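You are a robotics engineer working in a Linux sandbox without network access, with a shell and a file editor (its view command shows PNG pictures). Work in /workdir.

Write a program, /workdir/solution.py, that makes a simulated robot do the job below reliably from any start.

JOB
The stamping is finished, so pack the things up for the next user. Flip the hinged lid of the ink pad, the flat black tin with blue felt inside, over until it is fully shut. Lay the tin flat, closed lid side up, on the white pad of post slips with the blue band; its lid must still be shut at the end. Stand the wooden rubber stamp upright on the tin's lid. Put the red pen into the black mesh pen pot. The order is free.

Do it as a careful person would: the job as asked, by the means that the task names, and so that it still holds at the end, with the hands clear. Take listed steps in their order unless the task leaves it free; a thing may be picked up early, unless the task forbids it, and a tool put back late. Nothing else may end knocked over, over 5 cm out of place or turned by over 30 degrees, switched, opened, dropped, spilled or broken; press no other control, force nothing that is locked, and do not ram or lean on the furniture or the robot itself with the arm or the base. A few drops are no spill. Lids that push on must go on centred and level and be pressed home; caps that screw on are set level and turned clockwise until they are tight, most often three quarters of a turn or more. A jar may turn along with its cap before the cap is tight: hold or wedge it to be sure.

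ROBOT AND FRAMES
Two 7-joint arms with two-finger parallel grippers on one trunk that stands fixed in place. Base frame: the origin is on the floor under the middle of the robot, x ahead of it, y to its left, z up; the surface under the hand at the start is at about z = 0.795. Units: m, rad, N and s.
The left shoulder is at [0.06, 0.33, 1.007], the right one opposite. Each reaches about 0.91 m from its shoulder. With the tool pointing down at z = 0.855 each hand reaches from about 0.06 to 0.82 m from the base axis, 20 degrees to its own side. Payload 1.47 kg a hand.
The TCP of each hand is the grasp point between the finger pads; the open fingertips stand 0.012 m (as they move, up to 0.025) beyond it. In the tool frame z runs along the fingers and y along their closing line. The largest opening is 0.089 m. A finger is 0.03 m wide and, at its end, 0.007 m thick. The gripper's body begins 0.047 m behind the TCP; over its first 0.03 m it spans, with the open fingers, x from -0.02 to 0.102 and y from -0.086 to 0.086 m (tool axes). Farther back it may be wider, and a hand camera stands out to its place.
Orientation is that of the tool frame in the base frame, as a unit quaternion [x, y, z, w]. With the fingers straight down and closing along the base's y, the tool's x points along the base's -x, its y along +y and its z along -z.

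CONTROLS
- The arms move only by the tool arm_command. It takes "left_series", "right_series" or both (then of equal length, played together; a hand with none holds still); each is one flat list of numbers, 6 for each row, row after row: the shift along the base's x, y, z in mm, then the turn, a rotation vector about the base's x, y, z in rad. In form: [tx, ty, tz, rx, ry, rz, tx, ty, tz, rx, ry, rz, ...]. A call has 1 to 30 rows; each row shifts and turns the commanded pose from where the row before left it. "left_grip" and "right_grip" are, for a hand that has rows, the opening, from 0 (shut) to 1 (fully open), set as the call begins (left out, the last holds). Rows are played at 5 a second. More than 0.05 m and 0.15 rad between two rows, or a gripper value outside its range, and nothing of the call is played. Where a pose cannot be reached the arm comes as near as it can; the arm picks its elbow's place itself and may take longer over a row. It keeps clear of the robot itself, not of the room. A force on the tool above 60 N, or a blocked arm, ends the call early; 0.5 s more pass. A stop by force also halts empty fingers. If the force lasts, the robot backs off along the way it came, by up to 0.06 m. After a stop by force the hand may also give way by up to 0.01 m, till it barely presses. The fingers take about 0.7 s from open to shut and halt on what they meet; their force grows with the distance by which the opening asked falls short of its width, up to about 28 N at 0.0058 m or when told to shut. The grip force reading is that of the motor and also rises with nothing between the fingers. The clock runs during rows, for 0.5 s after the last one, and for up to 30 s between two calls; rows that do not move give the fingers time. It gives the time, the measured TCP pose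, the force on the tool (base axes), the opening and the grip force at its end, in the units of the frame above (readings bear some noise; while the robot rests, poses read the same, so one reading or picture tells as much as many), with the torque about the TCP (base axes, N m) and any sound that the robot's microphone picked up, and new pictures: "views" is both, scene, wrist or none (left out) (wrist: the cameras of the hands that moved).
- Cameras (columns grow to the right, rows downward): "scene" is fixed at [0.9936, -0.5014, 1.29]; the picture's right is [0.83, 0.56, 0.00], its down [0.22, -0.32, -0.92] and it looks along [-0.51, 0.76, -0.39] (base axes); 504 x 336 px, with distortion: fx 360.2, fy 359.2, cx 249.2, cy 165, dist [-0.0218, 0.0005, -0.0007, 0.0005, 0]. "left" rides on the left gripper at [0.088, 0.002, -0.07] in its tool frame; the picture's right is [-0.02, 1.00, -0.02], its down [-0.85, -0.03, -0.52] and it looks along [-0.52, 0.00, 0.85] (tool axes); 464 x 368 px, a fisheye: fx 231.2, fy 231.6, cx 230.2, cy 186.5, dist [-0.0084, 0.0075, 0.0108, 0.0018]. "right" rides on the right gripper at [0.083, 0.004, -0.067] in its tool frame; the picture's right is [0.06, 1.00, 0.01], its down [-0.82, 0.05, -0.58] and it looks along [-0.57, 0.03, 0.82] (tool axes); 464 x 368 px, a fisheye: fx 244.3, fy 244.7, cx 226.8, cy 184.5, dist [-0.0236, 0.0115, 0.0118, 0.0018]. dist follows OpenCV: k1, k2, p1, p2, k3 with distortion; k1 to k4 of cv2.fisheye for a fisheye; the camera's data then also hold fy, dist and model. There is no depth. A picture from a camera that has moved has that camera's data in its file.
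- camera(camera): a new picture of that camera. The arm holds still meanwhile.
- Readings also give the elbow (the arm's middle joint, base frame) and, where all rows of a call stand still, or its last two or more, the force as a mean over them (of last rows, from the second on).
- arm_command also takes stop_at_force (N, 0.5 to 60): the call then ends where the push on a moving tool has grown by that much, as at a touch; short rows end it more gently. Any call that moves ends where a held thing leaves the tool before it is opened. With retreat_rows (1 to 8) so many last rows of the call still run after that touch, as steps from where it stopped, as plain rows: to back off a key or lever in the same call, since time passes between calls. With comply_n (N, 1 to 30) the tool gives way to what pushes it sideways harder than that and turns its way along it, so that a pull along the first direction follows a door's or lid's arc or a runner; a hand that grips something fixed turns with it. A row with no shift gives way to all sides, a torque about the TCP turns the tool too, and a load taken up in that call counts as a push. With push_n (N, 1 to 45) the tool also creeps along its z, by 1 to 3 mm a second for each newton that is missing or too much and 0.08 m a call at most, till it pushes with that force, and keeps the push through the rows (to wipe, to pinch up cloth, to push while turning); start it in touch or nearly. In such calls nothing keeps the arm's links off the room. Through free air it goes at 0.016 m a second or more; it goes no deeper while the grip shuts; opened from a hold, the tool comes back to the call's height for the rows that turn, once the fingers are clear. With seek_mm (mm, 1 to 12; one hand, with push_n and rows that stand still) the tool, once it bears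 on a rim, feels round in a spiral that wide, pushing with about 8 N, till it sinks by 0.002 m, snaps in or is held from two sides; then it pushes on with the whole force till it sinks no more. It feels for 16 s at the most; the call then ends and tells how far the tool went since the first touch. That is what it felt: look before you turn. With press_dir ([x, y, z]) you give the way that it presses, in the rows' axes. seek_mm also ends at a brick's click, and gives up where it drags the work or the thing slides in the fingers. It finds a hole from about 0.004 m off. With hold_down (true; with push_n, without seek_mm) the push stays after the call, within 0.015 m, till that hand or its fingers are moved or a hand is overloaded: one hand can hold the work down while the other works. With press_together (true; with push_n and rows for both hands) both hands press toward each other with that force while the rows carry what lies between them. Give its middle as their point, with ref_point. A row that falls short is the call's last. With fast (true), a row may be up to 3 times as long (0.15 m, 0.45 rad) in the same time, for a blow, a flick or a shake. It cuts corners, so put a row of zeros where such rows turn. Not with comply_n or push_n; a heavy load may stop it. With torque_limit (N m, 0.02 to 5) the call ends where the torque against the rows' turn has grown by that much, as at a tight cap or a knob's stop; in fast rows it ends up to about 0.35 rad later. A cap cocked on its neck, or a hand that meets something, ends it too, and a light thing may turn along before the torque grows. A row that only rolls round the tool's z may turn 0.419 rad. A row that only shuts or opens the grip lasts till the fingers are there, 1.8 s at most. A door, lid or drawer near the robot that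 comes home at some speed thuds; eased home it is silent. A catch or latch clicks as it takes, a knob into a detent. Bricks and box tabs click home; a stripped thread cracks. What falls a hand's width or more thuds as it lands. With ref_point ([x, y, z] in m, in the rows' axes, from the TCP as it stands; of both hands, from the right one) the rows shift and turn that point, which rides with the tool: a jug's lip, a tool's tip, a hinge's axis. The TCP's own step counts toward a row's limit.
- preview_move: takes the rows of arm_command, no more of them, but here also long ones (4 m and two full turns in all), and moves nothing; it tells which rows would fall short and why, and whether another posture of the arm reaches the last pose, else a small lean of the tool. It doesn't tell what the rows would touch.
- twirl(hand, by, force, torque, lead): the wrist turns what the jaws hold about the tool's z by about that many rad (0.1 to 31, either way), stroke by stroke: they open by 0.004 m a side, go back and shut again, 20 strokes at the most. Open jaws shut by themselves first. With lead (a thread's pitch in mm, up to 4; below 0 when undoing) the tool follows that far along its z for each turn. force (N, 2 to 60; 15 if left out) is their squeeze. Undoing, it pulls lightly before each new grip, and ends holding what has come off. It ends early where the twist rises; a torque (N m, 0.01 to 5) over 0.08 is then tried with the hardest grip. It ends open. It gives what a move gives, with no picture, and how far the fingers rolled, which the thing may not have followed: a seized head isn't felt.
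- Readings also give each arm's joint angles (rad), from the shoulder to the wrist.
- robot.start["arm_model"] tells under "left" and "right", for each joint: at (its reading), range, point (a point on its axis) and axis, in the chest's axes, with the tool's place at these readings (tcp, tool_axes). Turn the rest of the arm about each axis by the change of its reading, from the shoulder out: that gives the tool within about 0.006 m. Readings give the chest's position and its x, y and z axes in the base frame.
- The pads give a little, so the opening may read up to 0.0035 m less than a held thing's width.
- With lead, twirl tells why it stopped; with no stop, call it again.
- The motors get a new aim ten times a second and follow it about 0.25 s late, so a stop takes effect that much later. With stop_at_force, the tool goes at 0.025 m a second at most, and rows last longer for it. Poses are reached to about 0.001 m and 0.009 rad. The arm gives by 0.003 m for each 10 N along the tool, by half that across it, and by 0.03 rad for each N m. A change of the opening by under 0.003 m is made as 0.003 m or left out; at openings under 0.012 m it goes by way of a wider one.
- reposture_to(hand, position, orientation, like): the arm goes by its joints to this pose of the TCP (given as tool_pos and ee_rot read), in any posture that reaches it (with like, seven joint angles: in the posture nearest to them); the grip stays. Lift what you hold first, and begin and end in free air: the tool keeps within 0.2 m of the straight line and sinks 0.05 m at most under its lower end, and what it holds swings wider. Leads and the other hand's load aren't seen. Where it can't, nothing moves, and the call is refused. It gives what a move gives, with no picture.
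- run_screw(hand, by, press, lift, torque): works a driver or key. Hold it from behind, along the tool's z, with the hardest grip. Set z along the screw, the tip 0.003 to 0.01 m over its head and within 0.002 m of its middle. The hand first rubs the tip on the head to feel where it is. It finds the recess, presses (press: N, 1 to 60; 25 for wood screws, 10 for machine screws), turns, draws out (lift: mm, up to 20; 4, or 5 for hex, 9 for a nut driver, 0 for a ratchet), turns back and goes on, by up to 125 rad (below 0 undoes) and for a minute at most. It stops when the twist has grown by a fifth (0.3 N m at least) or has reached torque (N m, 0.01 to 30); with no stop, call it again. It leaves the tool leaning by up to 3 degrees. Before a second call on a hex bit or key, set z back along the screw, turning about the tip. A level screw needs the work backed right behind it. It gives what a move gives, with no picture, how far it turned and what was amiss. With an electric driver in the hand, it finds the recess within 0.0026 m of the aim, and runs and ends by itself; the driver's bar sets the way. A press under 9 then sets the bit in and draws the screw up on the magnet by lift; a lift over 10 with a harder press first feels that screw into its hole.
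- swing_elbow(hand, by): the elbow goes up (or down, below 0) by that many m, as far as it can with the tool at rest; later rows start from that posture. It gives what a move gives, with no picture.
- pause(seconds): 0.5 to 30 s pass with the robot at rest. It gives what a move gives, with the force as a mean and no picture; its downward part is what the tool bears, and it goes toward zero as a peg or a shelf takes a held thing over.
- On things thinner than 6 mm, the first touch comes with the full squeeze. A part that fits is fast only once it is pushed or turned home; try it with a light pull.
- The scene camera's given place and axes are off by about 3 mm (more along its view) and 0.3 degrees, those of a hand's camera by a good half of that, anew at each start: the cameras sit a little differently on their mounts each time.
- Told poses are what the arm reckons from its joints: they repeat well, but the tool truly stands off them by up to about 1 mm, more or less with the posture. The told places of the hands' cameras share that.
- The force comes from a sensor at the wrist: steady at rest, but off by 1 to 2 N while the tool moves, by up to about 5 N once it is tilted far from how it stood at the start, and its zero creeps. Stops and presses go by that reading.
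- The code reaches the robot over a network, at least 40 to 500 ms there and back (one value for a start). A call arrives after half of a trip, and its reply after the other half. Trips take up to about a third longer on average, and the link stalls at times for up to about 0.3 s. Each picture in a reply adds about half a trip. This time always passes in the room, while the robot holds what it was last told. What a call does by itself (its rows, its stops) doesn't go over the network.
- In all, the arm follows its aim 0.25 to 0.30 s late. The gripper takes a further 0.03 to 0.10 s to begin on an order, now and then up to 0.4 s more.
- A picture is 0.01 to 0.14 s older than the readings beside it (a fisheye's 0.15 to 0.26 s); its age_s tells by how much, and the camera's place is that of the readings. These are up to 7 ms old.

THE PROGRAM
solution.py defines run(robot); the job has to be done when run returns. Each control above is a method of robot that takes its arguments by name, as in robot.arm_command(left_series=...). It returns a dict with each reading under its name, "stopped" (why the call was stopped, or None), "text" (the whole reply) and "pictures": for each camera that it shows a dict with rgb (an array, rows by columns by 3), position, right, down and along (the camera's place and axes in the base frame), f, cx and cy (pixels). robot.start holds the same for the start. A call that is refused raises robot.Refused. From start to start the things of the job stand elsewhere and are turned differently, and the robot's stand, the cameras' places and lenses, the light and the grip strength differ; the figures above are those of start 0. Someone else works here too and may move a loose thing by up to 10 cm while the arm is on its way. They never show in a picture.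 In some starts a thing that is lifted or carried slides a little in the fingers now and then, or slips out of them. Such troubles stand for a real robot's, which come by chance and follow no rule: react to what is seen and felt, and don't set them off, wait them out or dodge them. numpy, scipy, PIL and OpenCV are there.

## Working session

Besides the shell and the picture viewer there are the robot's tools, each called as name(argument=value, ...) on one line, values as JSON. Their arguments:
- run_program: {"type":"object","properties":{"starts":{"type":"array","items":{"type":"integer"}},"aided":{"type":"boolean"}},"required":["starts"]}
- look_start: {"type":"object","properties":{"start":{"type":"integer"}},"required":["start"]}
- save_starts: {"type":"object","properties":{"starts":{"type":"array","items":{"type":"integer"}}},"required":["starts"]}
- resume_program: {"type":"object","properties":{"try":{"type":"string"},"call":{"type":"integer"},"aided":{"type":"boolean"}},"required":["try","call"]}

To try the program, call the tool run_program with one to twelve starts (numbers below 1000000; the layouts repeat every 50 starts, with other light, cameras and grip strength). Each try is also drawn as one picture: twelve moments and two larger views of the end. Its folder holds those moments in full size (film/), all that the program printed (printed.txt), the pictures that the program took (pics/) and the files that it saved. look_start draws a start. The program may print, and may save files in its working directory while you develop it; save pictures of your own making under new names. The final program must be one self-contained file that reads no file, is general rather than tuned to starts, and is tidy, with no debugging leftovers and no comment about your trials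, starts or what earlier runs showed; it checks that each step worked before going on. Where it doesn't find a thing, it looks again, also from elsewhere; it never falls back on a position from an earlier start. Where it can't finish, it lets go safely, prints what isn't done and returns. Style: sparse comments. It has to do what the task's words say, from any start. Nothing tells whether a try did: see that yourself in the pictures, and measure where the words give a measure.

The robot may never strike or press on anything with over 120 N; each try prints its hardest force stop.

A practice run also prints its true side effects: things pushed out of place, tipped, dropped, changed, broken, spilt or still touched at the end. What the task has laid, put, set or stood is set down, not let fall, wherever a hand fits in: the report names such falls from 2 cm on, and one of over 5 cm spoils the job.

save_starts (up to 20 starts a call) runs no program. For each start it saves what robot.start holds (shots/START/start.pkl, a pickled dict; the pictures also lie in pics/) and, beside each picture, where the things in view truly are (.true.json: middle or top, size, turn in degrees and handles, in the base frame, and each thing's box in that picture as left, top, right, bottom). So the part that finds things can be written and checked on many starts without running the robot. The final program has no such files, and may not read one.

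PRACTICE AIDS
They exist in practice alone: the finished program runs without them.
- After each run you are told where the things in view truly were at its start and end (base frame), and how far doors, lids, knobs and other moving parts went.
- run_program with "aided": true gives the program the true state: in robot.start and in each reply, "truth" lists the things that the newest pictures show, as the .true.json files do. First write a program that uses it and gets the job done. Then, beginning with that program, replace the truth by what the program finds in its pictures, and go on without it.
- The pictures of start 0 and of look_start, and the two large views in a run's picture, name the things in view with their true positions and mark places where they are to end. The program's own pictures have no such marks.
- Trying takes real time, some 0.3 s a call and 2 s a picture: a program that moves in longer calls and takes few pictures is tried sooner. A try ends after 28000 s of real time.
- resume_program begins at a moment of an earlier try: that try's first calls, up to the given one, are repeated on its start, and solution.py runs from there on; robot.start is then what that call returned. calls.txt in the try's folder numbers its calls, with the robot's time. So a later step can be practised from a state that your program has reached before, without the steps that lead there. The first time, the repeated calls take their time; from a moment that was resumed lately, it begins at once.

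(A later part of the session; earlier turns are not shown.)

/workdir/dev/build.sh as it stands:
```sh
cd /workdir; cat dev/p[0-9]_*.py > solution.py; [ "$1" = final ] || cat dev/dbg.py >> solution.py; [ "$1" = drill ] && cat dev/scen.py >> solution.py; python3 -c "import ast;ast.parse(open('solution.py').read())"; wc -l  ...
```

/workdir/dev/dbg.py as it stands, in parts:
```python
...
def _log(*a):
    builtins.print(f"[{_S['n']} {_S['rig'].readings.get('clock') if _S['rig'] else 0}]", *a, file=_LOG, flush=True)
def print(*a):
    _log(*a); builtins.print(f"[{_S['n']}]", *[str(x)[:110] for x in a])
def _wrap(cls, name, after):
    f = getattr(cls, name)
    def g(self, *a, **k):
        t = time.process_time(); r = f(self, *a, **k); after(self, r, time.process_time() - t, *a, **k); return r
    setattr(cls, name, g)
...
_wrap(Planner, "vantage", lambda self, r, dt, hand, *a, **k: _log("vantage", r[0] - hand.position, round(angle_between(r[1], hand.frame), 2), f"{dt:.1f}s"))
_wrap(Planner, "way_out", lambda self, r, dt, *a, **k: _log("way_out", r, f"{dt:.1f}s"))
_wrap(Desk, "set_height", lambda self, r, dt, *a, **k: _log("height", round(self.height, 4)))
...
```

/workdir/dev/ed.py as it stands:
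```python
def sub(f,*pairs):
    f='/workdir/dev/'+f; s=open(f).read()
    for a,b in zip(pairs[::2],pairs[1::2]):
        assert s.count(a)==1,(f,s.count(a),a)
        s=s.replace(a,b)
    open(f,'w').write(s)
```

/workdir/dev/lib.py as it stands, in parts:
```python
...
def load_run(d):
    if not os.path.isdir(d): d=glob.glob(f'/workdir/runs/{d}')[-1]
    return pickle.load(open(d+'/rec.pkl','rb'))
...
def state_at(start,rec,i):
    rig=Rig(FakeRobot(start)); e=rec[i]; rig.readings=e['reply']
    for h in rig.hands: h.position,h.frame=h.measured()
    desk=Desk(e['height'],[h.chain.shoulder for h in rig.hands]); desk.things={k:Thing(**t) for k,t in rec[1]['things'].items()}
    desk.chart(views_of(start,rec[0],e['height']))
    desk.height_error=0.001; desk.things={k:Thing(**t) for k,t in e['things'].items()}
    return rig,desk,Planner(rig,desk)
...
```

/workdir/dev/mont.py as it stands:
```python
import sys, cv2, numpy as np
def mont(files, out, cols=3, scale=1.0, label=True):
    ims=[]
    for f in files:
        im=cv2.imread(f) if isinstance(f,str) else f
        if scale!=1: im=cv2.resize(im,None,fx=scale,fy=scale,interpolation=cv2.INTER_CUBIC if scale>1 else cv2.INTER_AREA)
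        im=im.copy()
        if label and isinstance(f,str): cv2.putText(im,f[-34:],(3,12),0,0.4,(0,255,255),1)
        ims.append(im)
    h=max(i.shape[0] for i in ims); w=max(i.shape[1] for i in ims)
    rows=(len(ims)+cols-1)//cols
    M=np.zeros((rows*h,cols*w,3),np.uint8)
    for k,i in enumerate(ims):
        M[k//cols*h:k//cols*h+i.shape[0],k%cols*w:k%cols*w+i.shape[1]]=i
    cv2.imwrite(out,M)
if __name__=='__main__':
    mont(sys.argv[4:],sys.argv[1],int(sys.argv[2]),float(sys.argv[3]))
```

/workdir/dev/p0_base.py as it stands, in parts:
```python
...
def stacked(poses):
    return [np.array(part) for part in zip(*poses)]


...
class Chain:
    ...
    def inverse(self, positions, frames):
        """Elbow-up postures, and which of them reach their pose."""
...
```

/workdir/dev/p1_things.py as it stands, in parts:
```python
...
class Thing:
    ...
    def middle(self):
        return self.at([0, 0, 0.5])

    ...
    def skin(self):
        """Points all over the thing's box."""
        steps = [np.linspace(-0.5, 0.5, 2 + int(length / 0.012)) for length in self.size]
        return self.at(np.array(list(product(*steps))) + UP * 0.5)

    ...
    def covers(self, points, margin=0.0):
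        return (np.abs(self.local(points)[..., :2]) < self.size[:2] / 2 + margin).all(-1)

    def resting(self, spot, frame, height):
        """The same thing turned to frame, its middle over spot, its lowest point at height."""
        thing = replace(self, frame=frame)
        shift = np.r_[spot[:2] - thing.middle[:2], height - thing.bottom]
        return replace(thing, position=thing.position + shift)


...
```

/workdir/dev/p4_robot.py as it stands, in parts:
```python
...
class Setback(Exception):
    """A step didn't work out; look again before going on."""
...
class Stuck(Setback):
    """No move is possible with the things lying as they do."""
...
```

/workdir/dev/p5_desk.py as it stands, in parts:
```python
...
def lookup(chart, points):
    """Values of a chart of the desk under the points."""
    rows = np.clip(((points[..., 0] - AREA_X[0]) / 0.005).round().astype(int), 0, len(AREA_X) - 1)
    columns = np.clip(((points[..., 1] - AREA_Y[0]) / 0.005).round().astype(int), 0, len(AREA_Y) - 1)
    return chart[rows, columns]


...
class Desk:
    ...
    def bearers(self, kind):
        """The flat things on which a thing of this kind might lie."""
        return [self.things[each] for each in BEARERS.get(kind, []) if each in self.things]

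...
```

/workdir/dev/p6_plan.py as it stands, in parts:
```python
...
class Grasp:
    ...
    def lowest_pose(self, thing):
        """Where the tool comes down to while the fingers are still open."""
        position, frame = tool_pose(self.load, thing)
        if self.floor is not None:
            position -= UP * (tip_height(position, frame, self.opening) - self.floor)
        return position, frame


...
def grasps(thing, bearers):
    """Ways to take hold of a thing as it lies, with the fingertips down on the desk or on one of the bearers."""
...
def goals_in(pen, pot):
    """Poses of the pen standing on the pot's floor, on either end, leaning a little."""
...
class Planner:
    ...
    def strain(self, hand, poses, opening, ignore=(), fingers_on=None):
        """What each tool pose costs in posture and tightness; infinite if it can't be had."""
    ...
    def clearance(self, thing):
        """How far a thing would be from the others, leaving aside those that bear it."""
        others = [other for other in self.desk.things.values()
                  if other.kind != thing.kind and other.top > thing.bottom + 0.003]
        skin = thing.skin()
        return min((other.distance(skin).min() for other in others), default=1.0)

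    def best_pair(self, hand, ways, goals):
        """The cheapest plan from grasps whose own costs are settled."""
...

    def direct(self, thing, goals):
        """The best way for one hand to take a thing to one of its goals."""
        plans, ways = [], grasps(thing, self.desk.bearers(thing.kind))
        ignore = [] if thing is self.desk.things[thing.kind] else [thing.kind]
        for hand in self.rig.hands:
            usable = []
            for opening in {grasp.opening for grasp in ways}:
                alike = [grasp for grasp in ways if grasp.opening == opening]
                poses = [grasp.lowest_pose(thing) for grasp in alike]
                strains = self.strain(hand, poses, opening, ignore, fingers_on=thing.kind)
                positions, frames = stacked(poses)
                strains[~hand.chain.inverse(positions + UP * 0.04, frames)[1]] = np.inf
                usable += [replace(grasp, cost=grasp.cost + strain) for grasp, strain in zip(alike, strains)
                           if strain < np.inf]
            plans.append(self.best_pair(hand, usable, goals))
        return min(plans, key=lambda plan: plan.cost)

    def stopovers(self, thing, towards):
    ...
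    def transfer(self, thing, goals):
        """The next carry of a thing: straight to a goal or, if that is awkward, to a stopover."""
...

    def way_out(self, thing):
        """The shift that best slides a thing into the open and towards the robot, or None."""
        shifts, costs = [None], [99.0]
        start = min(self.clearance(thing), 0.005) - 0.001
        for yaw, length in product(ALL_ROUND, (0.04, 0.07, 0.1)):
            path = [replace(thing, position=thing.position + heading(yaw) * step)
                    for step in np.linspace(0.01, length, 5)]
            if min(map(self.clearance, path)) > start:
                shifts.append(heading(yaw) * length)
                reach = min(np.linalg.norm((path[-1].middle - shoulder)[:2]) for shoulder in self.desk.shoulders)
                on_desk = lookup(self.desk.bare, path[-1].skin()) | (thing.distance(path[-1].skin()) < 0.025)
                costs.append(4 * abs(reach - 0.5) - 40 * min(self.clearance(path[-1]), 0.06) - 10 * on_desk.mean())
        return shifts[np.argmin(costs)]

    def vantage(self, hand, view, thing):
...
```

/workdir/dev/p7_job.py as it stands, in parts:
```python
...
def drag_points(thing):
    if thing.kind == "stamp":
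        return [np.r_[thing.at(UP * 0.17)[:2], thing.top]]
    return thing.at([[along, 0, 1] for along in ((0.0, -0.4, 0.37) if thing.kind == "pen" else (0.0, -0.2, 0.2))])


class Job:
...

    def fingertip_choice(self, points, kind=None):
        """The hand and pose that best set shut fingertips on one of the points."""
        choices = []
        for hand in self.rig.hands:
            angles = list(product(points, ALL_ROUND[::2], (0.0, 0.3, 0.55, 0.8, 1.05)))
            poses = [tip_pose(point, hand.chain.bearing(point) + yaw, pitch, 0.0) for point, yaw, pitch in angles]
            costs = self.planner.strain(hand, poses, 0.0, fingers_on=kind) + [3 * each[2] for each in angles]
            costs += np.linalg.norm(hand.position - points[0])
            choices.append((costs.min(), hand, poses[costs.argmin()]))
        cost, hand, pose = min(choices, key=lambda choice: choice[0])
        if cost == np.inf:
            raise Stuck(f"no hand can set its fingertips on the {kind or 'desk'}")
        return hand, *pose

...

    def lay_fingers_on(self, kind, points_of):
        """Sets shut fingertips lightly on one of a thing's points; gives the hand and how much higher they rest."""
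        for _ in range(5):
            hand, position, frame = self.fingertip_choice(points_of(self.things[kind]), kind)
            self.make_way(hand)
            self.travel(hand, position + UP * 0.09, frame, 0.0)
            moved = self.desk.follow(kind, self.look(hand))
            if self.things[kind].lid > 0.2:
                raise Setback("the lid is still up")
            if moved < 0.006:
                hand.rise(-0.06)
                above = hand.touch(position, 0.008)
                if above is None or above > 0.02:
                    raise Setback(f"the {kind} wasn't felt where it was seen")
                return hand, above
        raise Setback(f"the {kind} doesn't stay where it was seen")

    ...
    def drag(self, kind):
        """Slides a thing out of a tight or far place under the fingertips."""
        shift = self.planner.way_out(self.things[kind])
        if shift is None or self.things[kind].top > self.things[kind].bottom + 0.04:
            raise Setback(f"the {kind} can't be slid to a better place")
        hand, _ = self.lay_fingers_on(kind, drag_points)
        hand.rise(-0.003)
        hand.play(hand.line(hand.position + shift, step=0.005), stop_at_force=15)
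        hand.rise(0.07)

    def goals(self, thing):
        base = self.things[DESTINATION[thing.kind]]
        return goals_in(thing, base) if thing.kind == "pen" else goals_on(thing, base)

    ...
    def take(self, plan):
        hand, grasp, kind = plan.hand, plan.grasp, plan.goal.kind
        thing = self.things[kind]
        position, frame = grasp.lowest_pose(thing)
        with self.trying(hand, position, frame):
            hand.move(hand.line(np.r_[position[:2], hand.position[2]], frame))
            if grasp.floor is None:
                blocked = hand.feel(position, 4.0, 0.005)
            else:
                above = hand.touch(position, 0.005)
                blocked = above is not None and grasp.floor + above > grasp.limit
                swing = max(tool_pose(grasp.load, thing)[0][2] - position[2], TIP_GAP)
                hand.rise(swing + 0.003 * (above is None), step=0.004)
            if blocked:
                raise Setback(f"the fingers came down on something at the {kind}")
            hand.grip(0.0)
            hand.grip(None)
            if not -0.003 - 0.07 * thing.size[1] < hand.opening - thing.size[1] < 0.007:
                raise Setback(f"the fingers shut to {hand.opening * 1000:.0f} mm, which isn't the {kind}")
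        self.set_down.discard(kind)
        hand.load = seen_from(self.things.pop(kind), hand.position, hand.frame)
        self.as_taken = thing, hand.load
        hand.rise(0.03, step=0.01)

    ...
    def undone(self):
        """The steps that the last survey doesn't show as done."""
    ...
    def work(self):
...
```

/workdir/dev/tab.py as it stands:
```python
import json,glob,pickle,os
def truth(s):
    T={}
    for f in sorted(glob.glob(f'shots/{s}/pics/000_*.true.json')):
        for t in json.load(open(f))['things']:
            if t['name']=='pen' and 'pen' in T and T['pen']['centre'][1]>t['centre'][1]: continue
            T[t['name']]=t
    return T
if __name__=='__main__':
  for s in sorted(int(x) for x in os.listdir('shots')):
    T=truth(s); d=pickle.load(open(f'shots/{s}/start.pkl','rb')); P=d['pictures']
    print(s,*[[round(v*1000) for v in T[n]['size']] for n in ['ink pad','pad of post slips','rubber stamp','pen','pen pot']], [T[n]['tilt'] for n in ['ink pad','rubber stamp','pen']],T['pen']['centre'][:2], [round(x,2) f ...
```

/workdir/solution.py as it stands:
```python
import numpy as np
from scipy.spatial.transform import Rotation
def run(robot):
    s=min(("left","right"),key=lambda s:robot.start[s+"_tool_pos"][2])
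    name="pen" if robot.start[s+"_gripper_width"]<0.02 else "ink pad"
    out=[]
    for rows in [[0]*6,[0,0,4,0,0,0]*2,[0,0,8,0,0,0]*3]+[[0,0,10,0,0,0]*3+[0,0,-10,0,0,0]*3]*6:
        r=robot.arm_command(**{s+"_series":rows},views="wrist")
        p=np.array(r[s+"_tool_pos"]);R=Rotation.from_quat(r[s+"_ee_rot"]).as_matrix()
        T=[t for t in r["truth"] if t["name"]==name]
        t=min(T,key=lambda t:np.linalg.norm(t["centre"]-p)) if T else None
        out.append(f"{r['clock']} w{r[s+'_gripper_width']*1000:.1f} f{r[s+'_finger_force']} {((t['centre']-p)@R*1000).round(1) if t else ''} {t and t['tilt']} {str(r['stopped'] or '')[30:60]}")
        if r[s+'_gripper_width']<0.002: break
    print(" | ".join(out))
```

```bash
cd /workdir && cat > dev/t15.py <<'E'
exec(open('dev/lib.py').read())
start,rec=load_run('022_start183')
i=[k for k,e in enumerate(rec) if e['n']>183][0]
rig,desk,pl=state_at(start,rec,i)
job=Job.__new__(Job); job.rig,job.desk,job.planner,job.things=rig,desk,pl,desk.things
pen=desk.things['pen']; print(pen.middle,np.degrees(pen.yaw),pl.clearance(pen),desk.things['stamp'].middle)
p=pl.transfer(pen,job.goals(pen)); print(p.cost,p.final)
print(pl.way_out(pen))
try: print(job.fingertip_choice(drag_points(pen),'pen')[1:])
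except Exception as e: print(e)
E
python3 dev/t15.py
```

```text
[0.9064 0.2291 0.7685] -64.74843175799101 0.016534206390151927 [0.6713 0.3388 0.8044]
inf True
[0.  0.1 0. ]
(array([0.8786, 0.2781, 0.8018]), array([[ 0.8508, -0.0635,  0.5216],
       [-0.0541, -0.998 , -0.0332],
       [ 0.5227,  0.    , -0.8525]]))
```

```bash
cd /workdir && nproc && cat > dev/t16.py <<'E'
import os; os.environ['OMP_NUM_THREADS']='1'; os.environ['OPENBLAS_NUM_THREADS']='1'
exec(open('dev/lib.py').read())
import builtins, multiprocessing as mp
KIND=sys.argv[1]; N=int(sys.argv[2])
def print(*a): pass
class Sim(Job):
    def __init__(s,rig,desk,pl):
        s.rig,s.desk,s.planner,s.things=rig,desk,pl,desk.things
        s.missing=[]; s.failures=dict.fromkeys([*STEPS,None],0); s.failures[KIND]=1; s.latched=True; s.set_down={'tin'}; s.cleared_away=None; s.tr=[]
    def free_hands(s): pass
    def survey(s): pass
    def move_thing(s,kind,plan_for):
        p=plan_for(s.things[kind])
        if p.cost==np.inf: s.tr.append('x'+kind[0]); raise Stuck('')
        s.things[kind]=p.goal; s.set_down.discard(kind); s.tr.append((kind[0].upper() if p.final else kind[0])+f'{p.cost:.1f}')
        if p.final: s.set_down.add(kind)
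    def lay_fingers_on(s,kind,points_of,*a):
        try: r=s.fingertip_choice(points_of(s.things[kind]),kind,*a)
        except Stuck: s.tr.append('nofinger'); raise
        s.kind=kind; return FakeHand(s,r),0
class FakeHand:
    def __init__(s,job,r): s.job=job; s.hand,s.position,s.frame=r
    def rise(s,*a): pass
    def line(s,p,step): return p
    def play(s,p,**k):
        j=s.job; t=j.things[j.kind]; sh=p-s.position
        ok=np.isfinite(j.planner.strain(s.hand,[(s.position+sh*f,s.frame) for f in np.linspace(0.2,1,5)],0.0,[j.kind]))
        f=np.r_[ok,False].argmin()/5
        j.things[j.kind]=replace(t,position=t.position+sh*f); j.tr.append(f'd{np.linalg.norm(sh)*100:.0f}'+('' if f==1 else f'!{f}'))
def one(d):
    start,rec=load_run(d)
    i=[k for k,e in enumerate(rec) if 'survey' in e['stack'] and {'tin','pad','pen','stamp'}<=set(e['things']) and Thing(**e['things']['pad']).covers(Thing(**e['things']['tin']).middle)][0]
    rig,desk,pl=state_at(start,rec,i); base=dict(desk.things); rng=np.random.default_rng(int(d.split('start')[1])); out=[]
    while len(out)<N:
        desk.things.clear(); desk.things.update(base)
        if KIND=='stamp': desk.things['pen']=goals_in(base['pen'],base['pot'])[0][0]
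        c=base[DESTINATION[KIND]].middle+rng.normal(0,0.1 if KIND=='pen' else 0.08,3)
        fr=rot(UP*rng.uniform(0,6.3))
        if KIND=='stamp': fr=fr@rot([np.pi/2,0,0])
        t=base[KIND].resting(c,fr,desk.height); desk.things[KIND]=t
        if pl.clearance(t)<0.001 or (lookup(desk.room,t.skin())<0).any(): continue
        j=Sim(rig,desk,pl); j.work()
        out.append((d,not j.undone(),t.middle[:2].round(3),round(np.degrees(t.lie if KIND=='stamp' else t.yaw)),round(min(np.linalg.norm((t.middle-s)[:2]) for s in desk.shoulders),2),round(pl.clearance(t),3),' '.join(j.tr)))
    return out
D=sorted(glob.glob('runs/017*')+glob.glob('runs/021*')+glob.glob('runs/022*'))
with mp.Pool() as P: R=sum(P.map(one,D,1),[])
builtins.print(len(R),'ok',sum(r[1] for r in R),'dragged',sum(' d' in r[-1] for r in R),'blocked drags',sum('!' in r[-1] for r in R))
for r in sorted((r for r in R if not r[1]),key=lambda r:r[4])[:int(sys.argv[3])]: builtins.print(r[0][5:],*r[2:6],r[-1][:70])
E
time python3 dev/t16.py pen 6 30
```

```text
2
216 ok 199 dragged 24 blocked drags 5
021_start169 [0.799 0.049] -102 0.79 0.002 xp S0.1 xp xp
022_start183 [0.893 0.447] 29 0.84 0.019 xp nofinger S0.8 nofinger nofinger xp nofinger xp nofinger xp nofinger
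017_start151 [ 0.878 -0.1  ] -5 0.85 0.025 xp d4!0.0 S0.1 xp d4!0.0 d4!0.0 xp d4!0.0 xp d4!0.0 xp d4!0.0 d4!0.0 x
017_start153 [0.908 0.248] -56 0.85 0.012 xp nofinger S0.8 nofinger nofinger xp nofinger xp nofinger xp nofinger
017_start160 [0.908 0.34 ] -44 0.85 0.002 xp nofinger S0.6 nofinger nofinger xp nofinger xp nofinger xp nofinger
021_start153 [0.907 0.249] -56 0.85 0.012 xp nofinger S0.8 nofinger nofinger xp nofinger xp nofinger xp nofinger
021_start167 [0.916 0.316] 56 0.86 0.074 xp d4!0.0 S0.4 xp d4!0.0 xp d4!0.0 xp d4!0.0 xp d4!0.0 xp d4!0.0 xp d4
021_start165 [ 0.922 -0.214] -75 0.87 0.007 xp nofinger S0.1 nofinger nofinger xp nofinger xp nofinger xp nofinger
017_start159 [0.928 0.087] 122 0.9 0.047 xp nofinger S0.1 xp nofinger xp nofinger xp nofinger xp nofinger xp no
017_start159 [0.953 0.067] -83 0.93 0.079 xp nofinger S0.1 xp nofinger xp nofinger xp nofinger xp nofinger xp no
022_start183 [0.976 0.482] 133 0.93 0.148 xp nofinger S0.8 xp nofinger xp nofinger xp nofinger xp nofinger xp no
021_start165 [ 0.997 -0.274] -5 0.94 0.038 xp nofinger S0.1 xp nofinger xp nofinger xp nofinger xp nofinger xp no
017_start160 [1.022 0.381] -18 0.96 0.046 xp nofinger S0.6 xp nofinger xp nofinger xp nofinger xp nofinger xp no
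021_start170 [1.01  0.431] -122 0.96 0.074 xp nofinger S0.9 xp nofinger xp nofinger xp nofinger xp nofinger xp no
021_start170 [1.021 0.444] -24 0.97 0.068 xp nofinger S0.9 xp nofinger xp nofinger xp nofinger xp nofinger xp no
022_start172 [ 1.051 -0.367] -157 0.99 0.116 xp nofinger S0.3 xp nofinger xp nofinger xp nofinger xp nofinger xp no
017_start160 [1.065 0.416] -108 1.01 0.126 xp nofinger S0.6 xp nofinger xp nofinger xp nofinger xp nofinger xp no
real	4m7.412s
user	8m2.484s
sys	0m0.787s
```

```bash
cd /workdir/dev && python3 - <<'E'
from ed import sub
sub('p6_plan.py','''    def way_out(self, thing):
        """The shift that best slides a thing into the open and towards the robot, or None."""
        shifts, costs = [None], [99.0]
''','''    def ways_out(self, thing):
        """The shifts that best slide a thing into the open and towards the robot."""
        shifts, costs = [], []
''','        return shifts[np.argmin(costs)]\n','        return [shifts[index] for index in np.argsort(costs)[:10]]\n')
sub('p7_job.py','''    def fingertip_choice(self, points, kind=None):
        """The hand and pose that best set shut fingertips on one of the points."""
''','''    def fingertip_choice(self, points, kind=None, shift=None):
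        """The hand and pose that best set shut fingertips on one of the points, and can go on by shift."""
''','''            costs += np.linalg.norm(hand.position - points[0])
''','''            costs += np.linalg.norm(hand.position - points[0])
            if shift is not None and costs.min() < np.inf:
                for way in (shift / 2, shift):
                    costs += self.planner.strain(hand, [(start + way, frame) for start, frame in poses], 0.0, [kind])
''','def lay_fingers_on(self, kind, points_of):','def lay_fingers_on(self, kind, points_of, shift=None):',
'self.fingertip_choice(points_of(self.things[kind]), kind)','self.fingertip_choice(points_of(self.things[kind]), kind, shift)',
'''        shift = self.planner.way_out(self.things[kind])
        if shift is None or self.things[kind].top > self.things[kind].bottom + 0.04:
            raise Setback(f"the {kind} can't be slid to a better place")
        hand, _ = self.lay_fingers_on(kind, drag_points)
        hand.rise(-0.003)
        hand.play(hand.line(hand.position + shift, step=0.005), stop_at_force=15)
        hand.rise(0.07)
''','''        thing = self.things[kind]
        for shift in self.planner.ways_out(thing) if thing.top < thing.bottom + 0.04 else []:
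            with suppress(Stuck):
                hand, _ = self.lay_fingers_on(kind, drag_points, shift)
                hand.rise(-0.003)
                hand.play(hand.line(hand.position + shift, step=0.005), stop_at_force=15)
                hand.rise(0.07)
                return
        raise Setback(f"the {kind} can't be slid to a better place")
''')
sub('dbg.py','_wrap(Planner, "way_out", lambda self, r, dt, *a, **k: _log("way_out", r,','_wrap(Planner, "ways_out", lambda self, r, dt, *a, **k: _log("way_out", r[:1],')
E
cd ..; time python3 dev/t16.py pen 6 9
```

```text
216 ok 198 dragged 23 blocked drags 0
022_start177 [0.745 0.466] 159 0.7 0.001 xp nofinger nofinger nofinger nofinger S0.6 nofinger nofinger nofinger
021_start169 [0.799 0.049] -102 0.79 0.002 xp S0.1 xp xp
022_start183 [0.893 0.447] 29 0.84 0.019 xp nofinger nofinger nofinger nofinger nofinger nofinger nofinger nofi
017_start151 [ 0.878 -0.1  ] -5 0.85 0.025 xp d4 S0.1 xp nofinger nofinger nofinger nofinger nofinger nofinger no
017_start153 [0.908 0.248] -56 0.85 0.012 xp nofinger nofinger nofinger nofinger nofinger nofinger nofinger nofi
017_start160 [0.908 0.34 ] -44 0.85 0.002 xp nofinger S0.6 nofinger xp nofinger nofinger xp nofinger nofinger
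021_start153 [0.907 0.249] -56 0.85 0.012 xp nofinger nofinger nofinger nofinger nofinger nofinger nofinger nofi
021_start167 [0.916 0.316] 56 0.86 0.074 xp nofinger nofinger nofinger d4 S0.4 xp nofinger nofinger nofinger no
021_start165 [ 0.922 -0.214] -75 0.87 0.007 xp nofinger nofinger nofinger nofinger nofinger nofinger nofinger nofi
real	5m5.314s
user	9m42.790s
sys	0m0.645s
```

```bash
cd /workdir; time python3 dev/t16.py stamp 3 14
```

```text
108 ok 105 dragged 5 blocked drags 0
022_start183 [0.842 0.318] 112 0.78 0.022 xs d10 xs nofinger d7 xs nofinger nofinger nofinger d4 xs nofinger d4 
021_start163 [ 0.922 -0.039] -127 0.91 0.02 xs nofinger nofinger nofinger nofinger nofinger nofinger nofinger nofi
021_start170 [ 0.918 -0.014] 148 0.91 0.01 xs nofinger nofinger nofinger nofinger nofinger nofinger nofinger nofi
real	1m36.069s
user	2m53.536s
sys	0m0.604s
```

```bash
cd /workdir/dev && python3 - <<'E'
from ed import sub
sub('p6_plan.py','np.argsort(costs)[:10]]','np.argsort(costs)]','"""The shifts that best slide a thing into the open and towards the robot."""','"""The shifts by which a thing can be slid; first those into the open, where a hand can take it."""',
'''                costs.append(4 * abs(reach - 0.5) - 40 * min(self.clearance(path[-1]), 0.06) - 10 * on_desk.mean())
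''','''                costs.append(4 * abs(reach - 0.5) - 40 * min(self.clearance(path[-1]), 0.06) - 10 * on_desk.mean()
                             - 3 * any(self.usable_grasps(hand, path[-1]) for hand in self.rig.hands))
''',
'''    def direct(self, thing, goals):
        """The best way for one hand to take a thing to one of its goals."""
        plans, ways = [], grasps(thing, self.desk.bearers(thing.kind))
        ignore = [] if thing is self.desk.things[thing.kind] else [thing.kind]
        for hand in self.rig.hands:
            usable = []
            for opening in {grasp.opening for grasp in ways}:
                alike = [grasp for grasp in ways if grasp.opening == opening]
                poses = [grasp.lowest_pose(thing) for grasp in alike]
                strains = self.strain(hand, poses, opening, ignore, fingers_on=thing.kind)
                positions, frames = stacked(poses)
                strains[~hand.chain.inverse(positions + UP * 0.04, frames)[1]] = np.inf
                usable += [replace(grasp, cost=grasp.cost + strain) for grasp, strain in zip(alike, strains)
                           if strain < np.inf]
            plans.append(self.best_pair(hand, usable, goals))
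        return min(plans, key=lambda plan: plan.cost)
''','''    def usable_grasps(self, hand, thing):
        usable, ways = [], grasps(thing, self.desk.bearers(thing.kind))
        ignore = [] if thing is self.desk.things[thing.kind] else [thing.kind]
        for opening in {grasp.opening for grasp in ways}:
            alike = [grasp for grasp in ways if grasp.opening == opening]
            poses = [grasp.lowest_pose(thing) for grasp in alike]
            strains = self.strain(hand, poses, opening, ignore, fingers_on=thing.kind)
            positions, frames = stacked(poses)
            strains[~hand.chain.inverse(positions + UP * 0.04, frames)[1]] = np.inf
            usable += [replace(grasp, cost=grasp.cost + strain) for grasp, strain in zip(alike, strains)
                       if strain < np.inf]
        return usable

    def direct(self, thing, goals):
        """The best way for one hand to take a thing to one of its goals."""
        plans = [self.best_pair(hand, self.usable_grasps(hand, thing), goals) for hand in self.rig.hands]
        return min(plans, key=lambda plan: plan.cost)
''')
sub('p7_job.py','''        thing = self.things[kind]
        for shift in self.planner.ways_out(thing) if thing.top < thing.bottom + 0.04 else []:
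''','''        thing = self.things[kind]
        if thing.top > thing.bottom + 0.04:
            raise Setback(f"the {kind} is too tall to be slid")
        self.fingertip_choice(drag_points(thing), kind)
        for shift in self.planner.ways_out(thing):
''')
sub('t16.py',"except Stuck: s.tr.append('nofinger'); raise","except Stuck: raise")
E
cd ..; time python3 dev/t16.py pen 6 9
```

```text
216 ok 200 dragged 23 blocked drags 0
022_start177 [0.745 0.466] 159 0.7 0.001 xp S0.6 xp xp
021_start169 [0.799 0.049] -102 0.79 0.002 xp S0.1 xp xp
022_start183 [0.893 0.447] 29 0.84 0.019 xp S0.8 xp xp xp
017_start153 [0.908 0.248] -56 0.85 0.012 xp S0.8 xp xp xp
017_start160 [0.908 0.34 ] -44 0.85 0.002 xp S0.6 xp xp xp
021_start153 [0.907 0.249] -56 0.85 0.012 xp S0.8 xp xp xp
021_start165 [ 0.922 -0.214] -75 0.87 0.007 xp S0.1 xp xp xp
017_start159 [0.928 0.087] 122 0.9 0.047 xp S0.1 xp xp xp xp xp
017_start159 [0.953 0.067] -83 0.93 0.079 xp S0.1 xp xp xp xp xp
real	6m22.567s
user	12m26.700s
sys	0m0.721s
```

```bash
cd /workdir/dev && python3 - <<'E'
from ed import sub
sub('p7_job.py','''        self.fingertip_choice(drag_points(thing), kind)
        for shift''','''        for shift''')
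E
cd ..; sh dev/build.sh final && python3 dev/lint.py; sh dev/build.sh
```

```text
1813 solution.py
unused def run
unused local body {'self'}
unused local check_load {'self'}
1871 solution.py
```

resume_program(try="022_start183", call=163, aided=true)

```text
start 183: the program ran to its end; ended at 652 s after 108 calls; force stops 0; side effects: none; picture: runs/025_start183/film.png
truly, at the start (base frame, m): ink pad lid middle [0.642, -0.046, 0.811], turned to 86.9 degrees (shut 0.0, open 179.0); ink pad middle [0.656, -0.086, 0.772], turned 19.0 degrees; pad of post slips middle [0.823, 0.169, 0.769], turned 94.0 degrees; rubber stamp middle [0.606, 0.269, 0.805], turned 165.0 degrees; pen middle [0.487, 0.077, 0.77], turned 146.0 degrees; pen pot middle [0.772, 0.419, 0.815], turned 160.0 degrees
truly, at the end (base frame, m): ink pad lid middle [0.826, 0.17, 0.788], turned to -0.0 degrees (shut 0.0, open 179.0); ink pad middle [0.826, 0.17, 0.781], turned 4.0 degrees; pad of post slips middle [0.823, 0.169, 0.769], turned 94.0 degrees; rubber stamp middle [0.827, 0.171, 0.83], turned -176.0 degrees; pen middle [0.772, 0.426, 0.829], turned 87.0 degrees; pen pot middle [0.773, 0.42, 0.815], turned 160.0 degrees; stapler arm middle [0.776, -0.358, 0.804], turned to -0.0 degrees (shut 0.0, open 9.0); stapler middle [0.778, -0.357, 0.78], turned -152.0 degrees
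truly, parts that move: ink pad lid turns from 0 (shut) to 179 (open) degrees: 86.9 at the start, -0 to 86.9 on the way, -0 at the end; stapler arm turns from 0 (shut) to 9 (open) degrees: -0 at the start, -0 to -0 on the way, -0 at the end
[20] Making room: no hand can set its fingertips on the tin.
```

run_program(starts=[184,185,203,207,209,210,211,212,215,220,222,233], aided=true)

```text
start 184: the program ran to its end; ended at 300 s after 125 calls; force stops 0; side effects: none; picture: runs/026_start184/film.png
truly, at the start (base frame, m): ink pad lid middle [0.771, -0.428, 0.758], turned to 85.9 degrees (shut 0.0, open 179.0); ink pad middle [0.74, -0.404, 0.721], turned -128.0 degrees; pad of post slips middle [0.759, -0.134, 0.719], turned 179.0 degrees; rubber stamp middle [0.487, 0.023, 0.752], turned -117.0 degrees; pen middle [0.563, 0.147, 0.719], turned -81.0 degrees; pen pot middle [0.849, 0.045, 0.759], turned 41.0 degrees
truly, at the end (base frame, m): ink pad lid middle [0.764, -0.133, 0.737], turned to -0.0 degrees (shut 0.0, open 179.0); ink pad middle [0.764, -0.133, 0.73], turned 178.0 degrees; pad of post slips middle [0.759, -0.134, 0.719], turned 179.0 degrees; rubber stamp middle [0.762, -0.131, 0.776], turned 178.0 degrees; pen middle [0.853, 0.044, 0.772], turned 145.0 degrees; pen pot middle [0.849, 0.045, 0.759], turned 41.0 degrees
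truly, parts that move: ink pad lid turns from 0 (shut) to 179 (open) degrees: 85.9 at the start, -0 to 85.9 on the way, -0 at the end; stapler arm turns from 0 (shut) to 9 (open) degrees: -0 at the start, -0 to -0 on the way, -0 at the end; cable flap turns from 0 (shut) to 105 (open) degrees: 99.6 at the start, 99.6 to 99.6 on the way, 99.6 at the end
[41] Setback: the tin slipped out of the fingers.
[101] Setback: the pen slipped out of the fingers.

start 185: the program ran to its end; ended at 268 s after 108 calls; force stops 0; side effects: none; picture: runs/026_start185/film.png
truly, at the start (base frame, m): ink pad lid middle [0.414, -0.144, 0.769], turned to 75.9 degrees (shut 0.0, open 179.0); ink pad middle [0.381, -0.144, 0.732], turned -91.0 degrees; pad of post slips middle [0.593, -0.01, 0.73], turned 175.0 degrees; rubber stamp middle [0.398, -0.009, 0.763], turned -134.0 degrees; pen middle [0.423, 0.226, 0.73], turned -162.0 degrees; pen pot middle [0.675, 0.198, 0.772], turned 153.0 degrees
truly, at the end (base frame, m): ink pad lid middle [0.593, -0.008, 0.748], turned to -0.0 degrees (shut 0.0, open 179.0); ink pad middle [0.593, -0.008, 0.741], turned -5.0 degrees; pad of post slips middle [0.593, -0.01, 0.73], turned 175.0 degrees; rubber stamp middle [0.59, -0.005, 0.786], turned 175.0 degrees; pen middle [0.681, 0.2, 0.784], turned 178.0 degrees; pen pot middle [0.675, 0.198, 0.772], turned 153.0 degrees; stapler arm middle [0.742, -0.461, 0.764], turned to -0.0 degrees (shut 0.0, open 9.0); stapler middle [0.742, -0.46, 0.741], turned -78.0 degrees
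truly, parts that move: ink pad lid turns from 0 (shut) to 179 (open) degrees: 75.9 at the start, -0 to 75.9 on the way, -0 at the end; stapler arm turns from 0 (shut) to 9 (open) degrees: -0 at the start, -0 to -0 on the way, -0 at the end
[20] Setback: the tin wasn't felt where it was seen.

start 203: the program ran to its end; ended at 253 s after 103 calls; force stops 0; side effects: none; picture: runs/026_start203/film.png
truly, at the start (base frame, m): ink pad lid middle [0.835, -0.18, 0.769], turned to 93.5 degrees (shut 0.0, open 179.0); ink pad middle [0.791, -0.171, 0.733], turned -103.0 degrees; pad of post slips middle [0.771, 0.087, 0.73], turned 57.0 degrees; rubber stamp middle [0.462, -0.015, 0.764], turned 44.0 degrees; pen middle [0.56, 0.288, 0.731], turned -91.0 degrees; pen pot middle [0.821, 0.32, 0.774], turned -39.0 degrees
truly, at the end (base frame, m): ink pad lid middle [0.774, 0.088, 0.748], turned to -0.0 degrees (shut 0.0, open 179.0); ink pad middle [0.774, 0.088, 0.741], turned -123.0 degrees; pad of post slips middle [0.773, 0.087, 0.73], turned 57.0 degrees; rubber stamp middle [0.774, 0.087, 0.787], turned -33.0 degrees; pen middle [0.837, 0.318, 0.794], turned 177.0 degrees; pen pot middle [0.821, 0.32, 0.774], turned -39.0 degrees
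truly, parts that move: ink pad lid turns from 0 (shut) to 179 (open) degrees: 93.5 at the start, -0 to 93.5 on the way, -0 at the end; cable flap turns from 0 (shut) to 105 (open) degrees: 103.9 at the start, 103.9 to 103.9 on the way, 103.9 at the end; stapler arm turns from 0 (shut) to 9 (open) degrees: -0 at the start, -0 to -0 on the way, -0 at the end

start 207: the program ran to its end; ended at 231 s after 97 calls; force stops 0; side effects: none; picture: runs/026_start207/film.png
truly, at the start (base frame, m): ink pad lid middle [0.257, -0.502, 0.741], turned to 89.6 degrees (shut 0.0, open 179.0); ink pad middle [0.23, -0.532, 0.706], turned -43.0 degrees; pad of post slips middle [0.622, -0.603, 0.703], turned 57.0 degrees; rubber stamp middle [0.485, -0.286, 0.735], turned 8.0 degrees; pen middle [0.588, -0.104, 0.704], turned -16.0 degrees; pen pot middle [0.714, -0.234, 0.745], turned 154.0 degrees; pen middle [0.041, -0.91, 0.704], turned -51.0 degrees; highlighter middle [-0.025, -0.909, 0.707], turned -67.0 degrees
truly, at the end (base frame, m): ink pad lid middle [0.62, -0.604, 0.72], turned to -0.0 degrees (shut 0.0, open 179.0); ink pad middle [0.62, -0.604, 0.714], turned 57.0 degrees; pad of post slips middle [0.622, -0.603, 0.703], turned 57.0 degrees; rubber stamp middle [0.618, -0.606, 0.758], turned 57.0 degrees; pen middle [0.717, -0.227, 0.757], turned -152.0 degrees; pen pot middle [0.714, -0.234, 0.745], turned 154.0 degrees
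truly, parts that move: ink pad lid turns from 0 (shut) to 179 (open) degrees: 89.6 at the start, -0 to 89.6 on the way, -0 at the end; stapler arm turns from 0 (shut) to 9 (open) degrees: -0 at the start, -0 to -0 on the way, -0 at the end; cable flap turns from 0 (shut) to 105 (open) degrees: 97.3 at the start, 97.3 to 97.3 on the way, 97.3 at the end

start 209: the program ran to its end; ended at 287 s after 136 calls; force stops 0; side effects: none; picture: runs/026_start209/film.png
truly, at the start (base frame, m): ink pad lid middle [0.565, -0.313, 0.757], turned to 83.9 degrees (shut 0.0, open 179.0); ink pad middle [0.546, -0.346, 0.721], turned -30.0 degrees; pad of post slips middle [0.586, 0.108, 0.719], turned 69.0 degrees; rubber stamp middle [0.498, 0.158, 0.752], turned -95.0 degrees; pen middle [0.607, 0.397, 0.719], turned 148.0 degrees; pen pot middle [0.83, 0.074, 0.762], turned 86.0 degrees
truly, at the end (base frame, m): ink pad lid middle [0.59, 0.112, 0.737], turned to -0.0 degrees (shut 0.0, open 179.0); ink pad middle [0.59, 0.112, 0.73], turned -21.0 degrees; pad of post slips middle [0.586, 0.108, 0.719], turned 69.0 degrees; rubber stamp middle [0.587, 0.116, 0.775], turned -21.0 degrees; pen middle [0.833, 0.068, 0.776], turned 154.0 degrees; pen pot middle [0.83, 0.074, 0.762], turned 86.0 degrees; pen middle [0.604, -0.651, 0.719], turned -11.0 degrees; highlighter middle [0.583, -0.741, 0.723], turned -5.0 degrees
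truly, parts that move: ink pad lid turns from 0 (shut) to 179 (open) degrees: 83.9 at the start, -0 to 83.9 on the way, -0 at the end; stapler arm turns from 0 (shut) to 9 (open) degrees: -0 at the start, -0 to -0 on the way, -0 at the end; cable flap turns from 0 (shut) to 105 (open) degrees: 89.1 at the start, 89.1 to 89.1 on the way, 89.1 at the end
[64] Setback: the pen slipped out of the fingers.
[84] Setback: the pen slipped out of the fingers.

start 210: the program ran to its end; ended at 253 s after 98 calls; force stops 0; side effects: none; picture: runs/026_start210/film.png
truly, at the start (base frame, m): ink pad lid middle [0.543, -0.248, 0.764], turned to 80.0 degrees (shut 0.0, open 179.0); ink pad middle [0.515, -0.27, 0.728], turned -52.0 degrees; pad of post slips middle [0.749, 0.123, 0.725], turned -145.0 degrees; rubber stamp middle [0.49, 0.104, 0.758], turned 83.0 degrees; pen middle [0.603, 0.181, 0.726], turned 94.0 degrees; pen pot middle [0.877, 0.377, 0.768], turned -16.0 degrees; stapler arm middle [0.796, -0.43, 0.76], turned to -0.0 degrees (shut 0.0, open 9.0)
truly, at the end (base frame, m): ink pad lid middle [0.746, 0.124, 0.743], turned to -0.0 degrees (shut 0.0, open 179.0); ink pad middle [0.746, 0.124, 0.736], turned 35.0 degrees; pad of post slips middle [0.749, 0.123, 0.725], turned -145.0 degrees; rubber stamp middle [0.747, 0.124, 0.782], turned -146.0 degrees; pen middle [0.882, 0.38, 0.78], turned -168.0 degrees; pen pot middle [0.877, 0.377, 0.768], turned -16.0 degrees; stapler arm middle [0.796, -0.43, 0.76], turned to -0.0 degrees (shut 0.0, open 9.0); stapler middle [0.796, -0.428, 0.736], turned -100.0 degrees
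truly, parts that move: ink pad lid turns from 0 (shut) to 179 (open) degrees: 80 at the start, -0 to 80 on the way, -0 at the end; stapler arm turns from 0 (shut) to 9 (open) degrees: -0 at the start, -0 to -0 on the way, -0 at the end

start 211: the program ran to its end; ended at 259 s after 103 calls; force stops 0; side effects: none; picture: runs/026_start211/film.png
truly, at the start (base frame, m): ink pad lid middle [0.521, -0.06, 0.761], turned to 94.2 degrees (shut 0.0, open 179.0); ink pad middle [0.564, -0.048, 0.726], turned 106.0 degrees; pad of post slips middle [0.865, 0.026, 0.723], turned 99.0 degrees; rubber stamp middle [0.641, 0.153, 0.757], turned -102.0 degrees; pen middle [0.574, 0.346, 0.724], turned -47.0 degrees; pen pot middle [0.704, 0.482, 0.769], turned -113.0 degrees
truly, at the end (base frame, m): ink pad lid middle [0.864, 0.026, 0.741], turned to -0.0 degrees (shut 0.0, open 179.0); ink pad middle [0.864, 0.026, 0.734], turned -172.0 degrees; pad of post slips middle [0.865, 0.026, 0.723], turned 99.0 degrees; rubber stamp middle [0.866, 0.026, 0.78], turned 159.0 degrees; pen middle [0.71, 0.481, 0.783], turned -149.0 degrees; pen pot middle [0.704, 0.482, 0.769], turned -113.0 degrees; stapler arm middle [0.747, -0.42, 0.759], turned to -0.0 degrees (shut 0.0, open 9.0); stapler middle [0.748, -0.419, 0.734], turned -152.0 degrees
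truly, parts that move: ink pad lid turns from 0 (shut) to 179 (open) degrees: 94.2 at the start, -0 to 94.2 on the way, -0 at the end; stapler arm turns from 0 (shut) to 9 (open) degrees: -0 at the start, -0 to -0 on the way, -0 at the end; cable flap turns from 0 (shut) to 105 (open) degrees: 102.2 at the start, 102.2 to 102.2 on the way, 102.2 at the end

start 212: the program ran to its end; ended at 237 s after 98 calls; force stops 0; side effects: none; picture: runs/026_start212/film.png
truly, at the start (base frame, m): ink pad lid middle [0.642, 0.058, 0.749], turned to 70.8 degrees (shut 0.0, open 179.0); ink pad middle [0.642, 0.029, 0.714], turned 1.0 degrees; pad of post slips middle [0.857, -0.058, 0.712], turned -43.0 degrees; rubber stamp middle [0.482, 0.01, 0.744], turned -90.0 degrees; pen middle [0.583, 0.412, 0.713], turned 9.0 degrees; pen pot middle [0.705, 0.181, 0.757], turned -85.0 degrees
truly, at the end (base frame, m): ink pad lid middle [0.859, -0.055, 0.729], turned to -0.0 degrees (shut 0.0, open 179.0); ink pad middle [0.859, -0.055, 0.722], turned 47.0 degrees; pad of post slips middle [0.857, -0.058, 0.712], turned -43.0 degrees; rubber stamp middle [0.859, -0.049, 0.767], turned -118.0 degrees; pen middle [0.723, 0.176, 0.778], turned -19.0 degrees; pen pot middle [0.705, 0.181, 0.757], turned -85.0 degrees; stapler arm middle [0.755, -0.366, 0.743], turned to -0.0 degrees (shut 0.0, open 9.0); stapler middle [0.755, -0.365, 0.721], turned -91.0 degrees
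truly, parts that move: ink pad lid turns from 0 (shut) to 179 (open) degrees: 70.8 at the start, -0 to 70.8 on the way, -0 at the end; stapler arm turns from 0 (shut) to 9 (open) degrees: -0 at the start, -0 to -0 on the way, -0 at the end; cable flap turns from 0 (shut) to 105 (open) degrees: 71.3 at the start, 71.3 to 71.3 on the way, 71.3 at the end

start 215: the program ran to its end; ended at 274 s after 104 calls; force stops 0; side effects: none; picture: runs/026_start215/film.png
truly, at the start (base frame, m): ink pad lid middle [0.559, -0.741, 0.772], turned to 93.9 degrees (shut 0.0, open 179.0); ink pad middle [0.604, -0.745, 0.736], turned 85.0 degrees; pad of post slips middle [0.539, -0.627, 0.734], turned -131.0 degrees; rubber stamp middle [0.413, -0.61, 0.767], turned -15.0 degrees; pen middle [0.418, -0.293, 0.734], turned 34.0 degrees; pen pot middle [0.872, -0.225, 0.774], turned 128.0 degrees; stapler arm middle [0.309, -0.963, 0.769], turned to -0.0 degrees (shut 0.0, open 9.0); stapler middle [0.31, -0.962, 0.745], turned -113.0 degrees; pen middle [-0.013, -0.957, 0.734], turned -52.0 degrees
truly, at the end (base frame, m): ink pad lid middle [0.54, -0.625, 0.752], turned to -0.0 degrees (shut 0.0, open 179.0); ink pad middle [0.54, -0.625, 0.745], turned 49.0 degrees; pad of post slips middle [0.539, -0.627, 0.734], turned -131.0 degrees; rubber stamp middle [0.54, -0.625, 0.791], turned 49.0 degrees; pen middle [0.873, -0.217, 0.786], turned -156.0 degrees; pen pot middle [0.872, -0.225, 0.774], turned 128.0 degrees
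truly, parts that move: ink pad lid turns from 0 (shut) to 179 (open) degrees: 93.9 at the start, -0 to 93.9 on the way, -0 at the end; stapler arm turns from 0 (shut) to 9 (open) degrees: -0 at the start, -0 to -0 on the way, -0 at the end; cable flap turns from 0 (shut) to 105 (open) degrees: 93.3 at the start, 93.3 to 93.3 on the way, 93.3 at the end

start 220: the program ran to its end; ended at 233 s after 101 calls; force stops 0; side effects: none; picture: runs/026_start220/film.png
truly, at the start (base frame, m): ink pad lid middle [0.584, -0.271, 0.829], turned to 90.4 degrees (shut 0.0, open 179.0); ink pad middle [0.629, -0.263, 0.79], turned 100.0 degrees; pad of post slips middle [0.797, -0.029, 0.787], turned 87.0 degrees; rubber stamp middle [0.462, -0.047, 0.823], turned -71.0 degrees; pen middle [0.61, 0.5, 0.788], turned -51.0 degrees; pen pot middle [0.861, 0.414, 0.834], turned 137.0 degrees; pen middle [0.515, -0.743, 0.788], turned -15.0 degrees; highlighter middle [0.484, -0.84, 0.792], turned -9.0 degrees
truly, at the end (base frame, m): ink pad lid middle [0.797, -0.03, 0.807], turned to -0.0 degrees (shut 0.0, open 179.0); ink pad middle [0.797, -0.03, 0.799], turned 177.0 degrees; pad of post slips middle [0.797, -0.029, 0.787], turned 87.0 degrees; rubber stamp middle [0.798, -0.028, 0.849], turned -18.0 degrees; pen middle [0.866, 0.414, 0.848], turned -169.0 degrees; pen pot middle [0.861, 0.414, 0.834], turned 137.0 degrees; stapler arm middle [0.715, -0.487, 0.825], turned to -0.0 degrees (shut 0.0, open 9.0); stapler middle [0.716, -0.486, 0.799], turned -145.0 degrees
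truly, parts that move: ink pad lid turns from 0 (shut) to 179 (open) degrees: 90.4 at the start, -0 to 90.4 on the way, -0 at the end; stapler arm turns from 0 (shut) to 9 (open) degrees: -0 at the start, -0 to -0 on the way, -0 at the end; cable flap turns from 0 (shut) to 105 (open) degrees: 74.2 at the start, 74.2 to 74.2 on the way, 74.2 at the end

start 222: the program ran to its end; ended at 331 s after 160 calls; force stops 0; side effects: none; picture: runs/026_start222/film.png
truly, at the start (base frame, m): ink pad lid middle [0.356, -0.523, 0.856], turned to 80.0 degrees (shut 0.0, open 179.0); ink pad middle [0.331, -0.553, 0.815], turned -40.0 degrees; pad of post slips middle [0.778, -0.45, 0.812], turned 39.0 degrees; rubber stamp middle [0.409, -0.251, 0.849], turned 179.0 degrees; pen middle [0.608, -0.243, 0.813], turned 102.0 degrees; pen pot middle [0.886, -0.266, 0.86], turned 54.0 degrees; stapler arm middle [0.284, -0.905, 0.85], turned to -0.0 degrees (shut 0.0, open 9.0); stapler middle [0.285, -0.904, 0.824], turned -151.0 degrees
truly, at the end (base frame, m): ink pad lid middle [0.781, -0.45, 0.832], turned to -0.0 degrees (shut 0.0, open 179.0); ink pad middle [0.781, -0.45, 0.825], turned 38.0 degrees; pad of post slips middle [0.778, -0.45, 0.813], turned 39.0 degrees; rubber stamp middle [0.781, -0.451, 0.875], turned -142.0 degrees; pen middle [0.888, -0.274, 0.875], turned 164.0 degrees; pen pot middle [0.886, -0.266, 0.86], turned 54.0 degrees
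truly, parts that move: ink pad lid turns from 0 (shut) to 179 (open) degrees: 80 at the start, -0 to 80 on the way, -0 at the end; stapler arm turns from 0 (shut) to 9 (open) degrees: -0 at the start, -0 to -0 on the way, -0 at the end; cable flap turns from 0 (shut) to 105 (open) degrees: 72.2 at the start, 72.2 to 72.2 on the way, 72.2 at the end
[65] Setback: the pen slipped out of the fingers.
[105] Setback: the pen slipped out of the fingers.

start 233: the program ran to its end; ended at 258 s after 103 calls; force stops 0; side effects: none; picture: runs/026_start233/film.png
truly, at the start (base frame, m): ink pad lid middle [0.642, -0.046, 0.811], turned to 86.9 degrees (shut 0.0, open 179.0); ink pad middle [0.656, -0.086, 0.772], turned 19.0 degrees; pad of post slips middle [0.823, 0.169, 0.769], turned 94.0 degrees; rubber stamp middle [0.606, 0.269, 0.805], turned 165.0 degrees; pen middle [0.487, 0.077, 0.77], turned 146.0 degrees; pen pot middle [0.772, 0.419, 0.815], turned 160.0 degrees
truly, at the end (base frame, m): ink pad lid middle [0.824, 0.172, 0.788], turned to -0.0 degrees (shut 0.0, open 179.0); ink pad middle [0.824, 0.172, 0.781], turned 4.0 degrees; pad of post slips middle [0.822, 0.168, 0.769], turned 94.0 degrees; rubber stamp middle [0.822, 0.174, 0.83], turned 169.0 degrees; pen middle [0.778, 0.419, 0.828], turned -166.0 degrees; pen pot middle [0.772, 0.419, 0.815], turned 160.0 degrees; stapler arm middle [0.776, -0.358, 0.804], turned to -0.0 degrees (shut 0.0, open 9.0); stapler middle [0.778, -0.357, 0.78], turned -152.0 degrees
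truly, parts that move: ink pad lid turns from 0 (shut) to 179 (open) degrees: 86.9 at the start, -0 to 86.9 on the way, -0 at the end; stapler arm turns from 0 (shut) to 9 (open) degrees: -0 at the start, -0 to -0 on the way, -0 at the end; cable flap turns from 0 (shut) to 105 (open) degrees: 91.4 at the start, 91.4 to 91.4 on the way, 91.4 at the end
```

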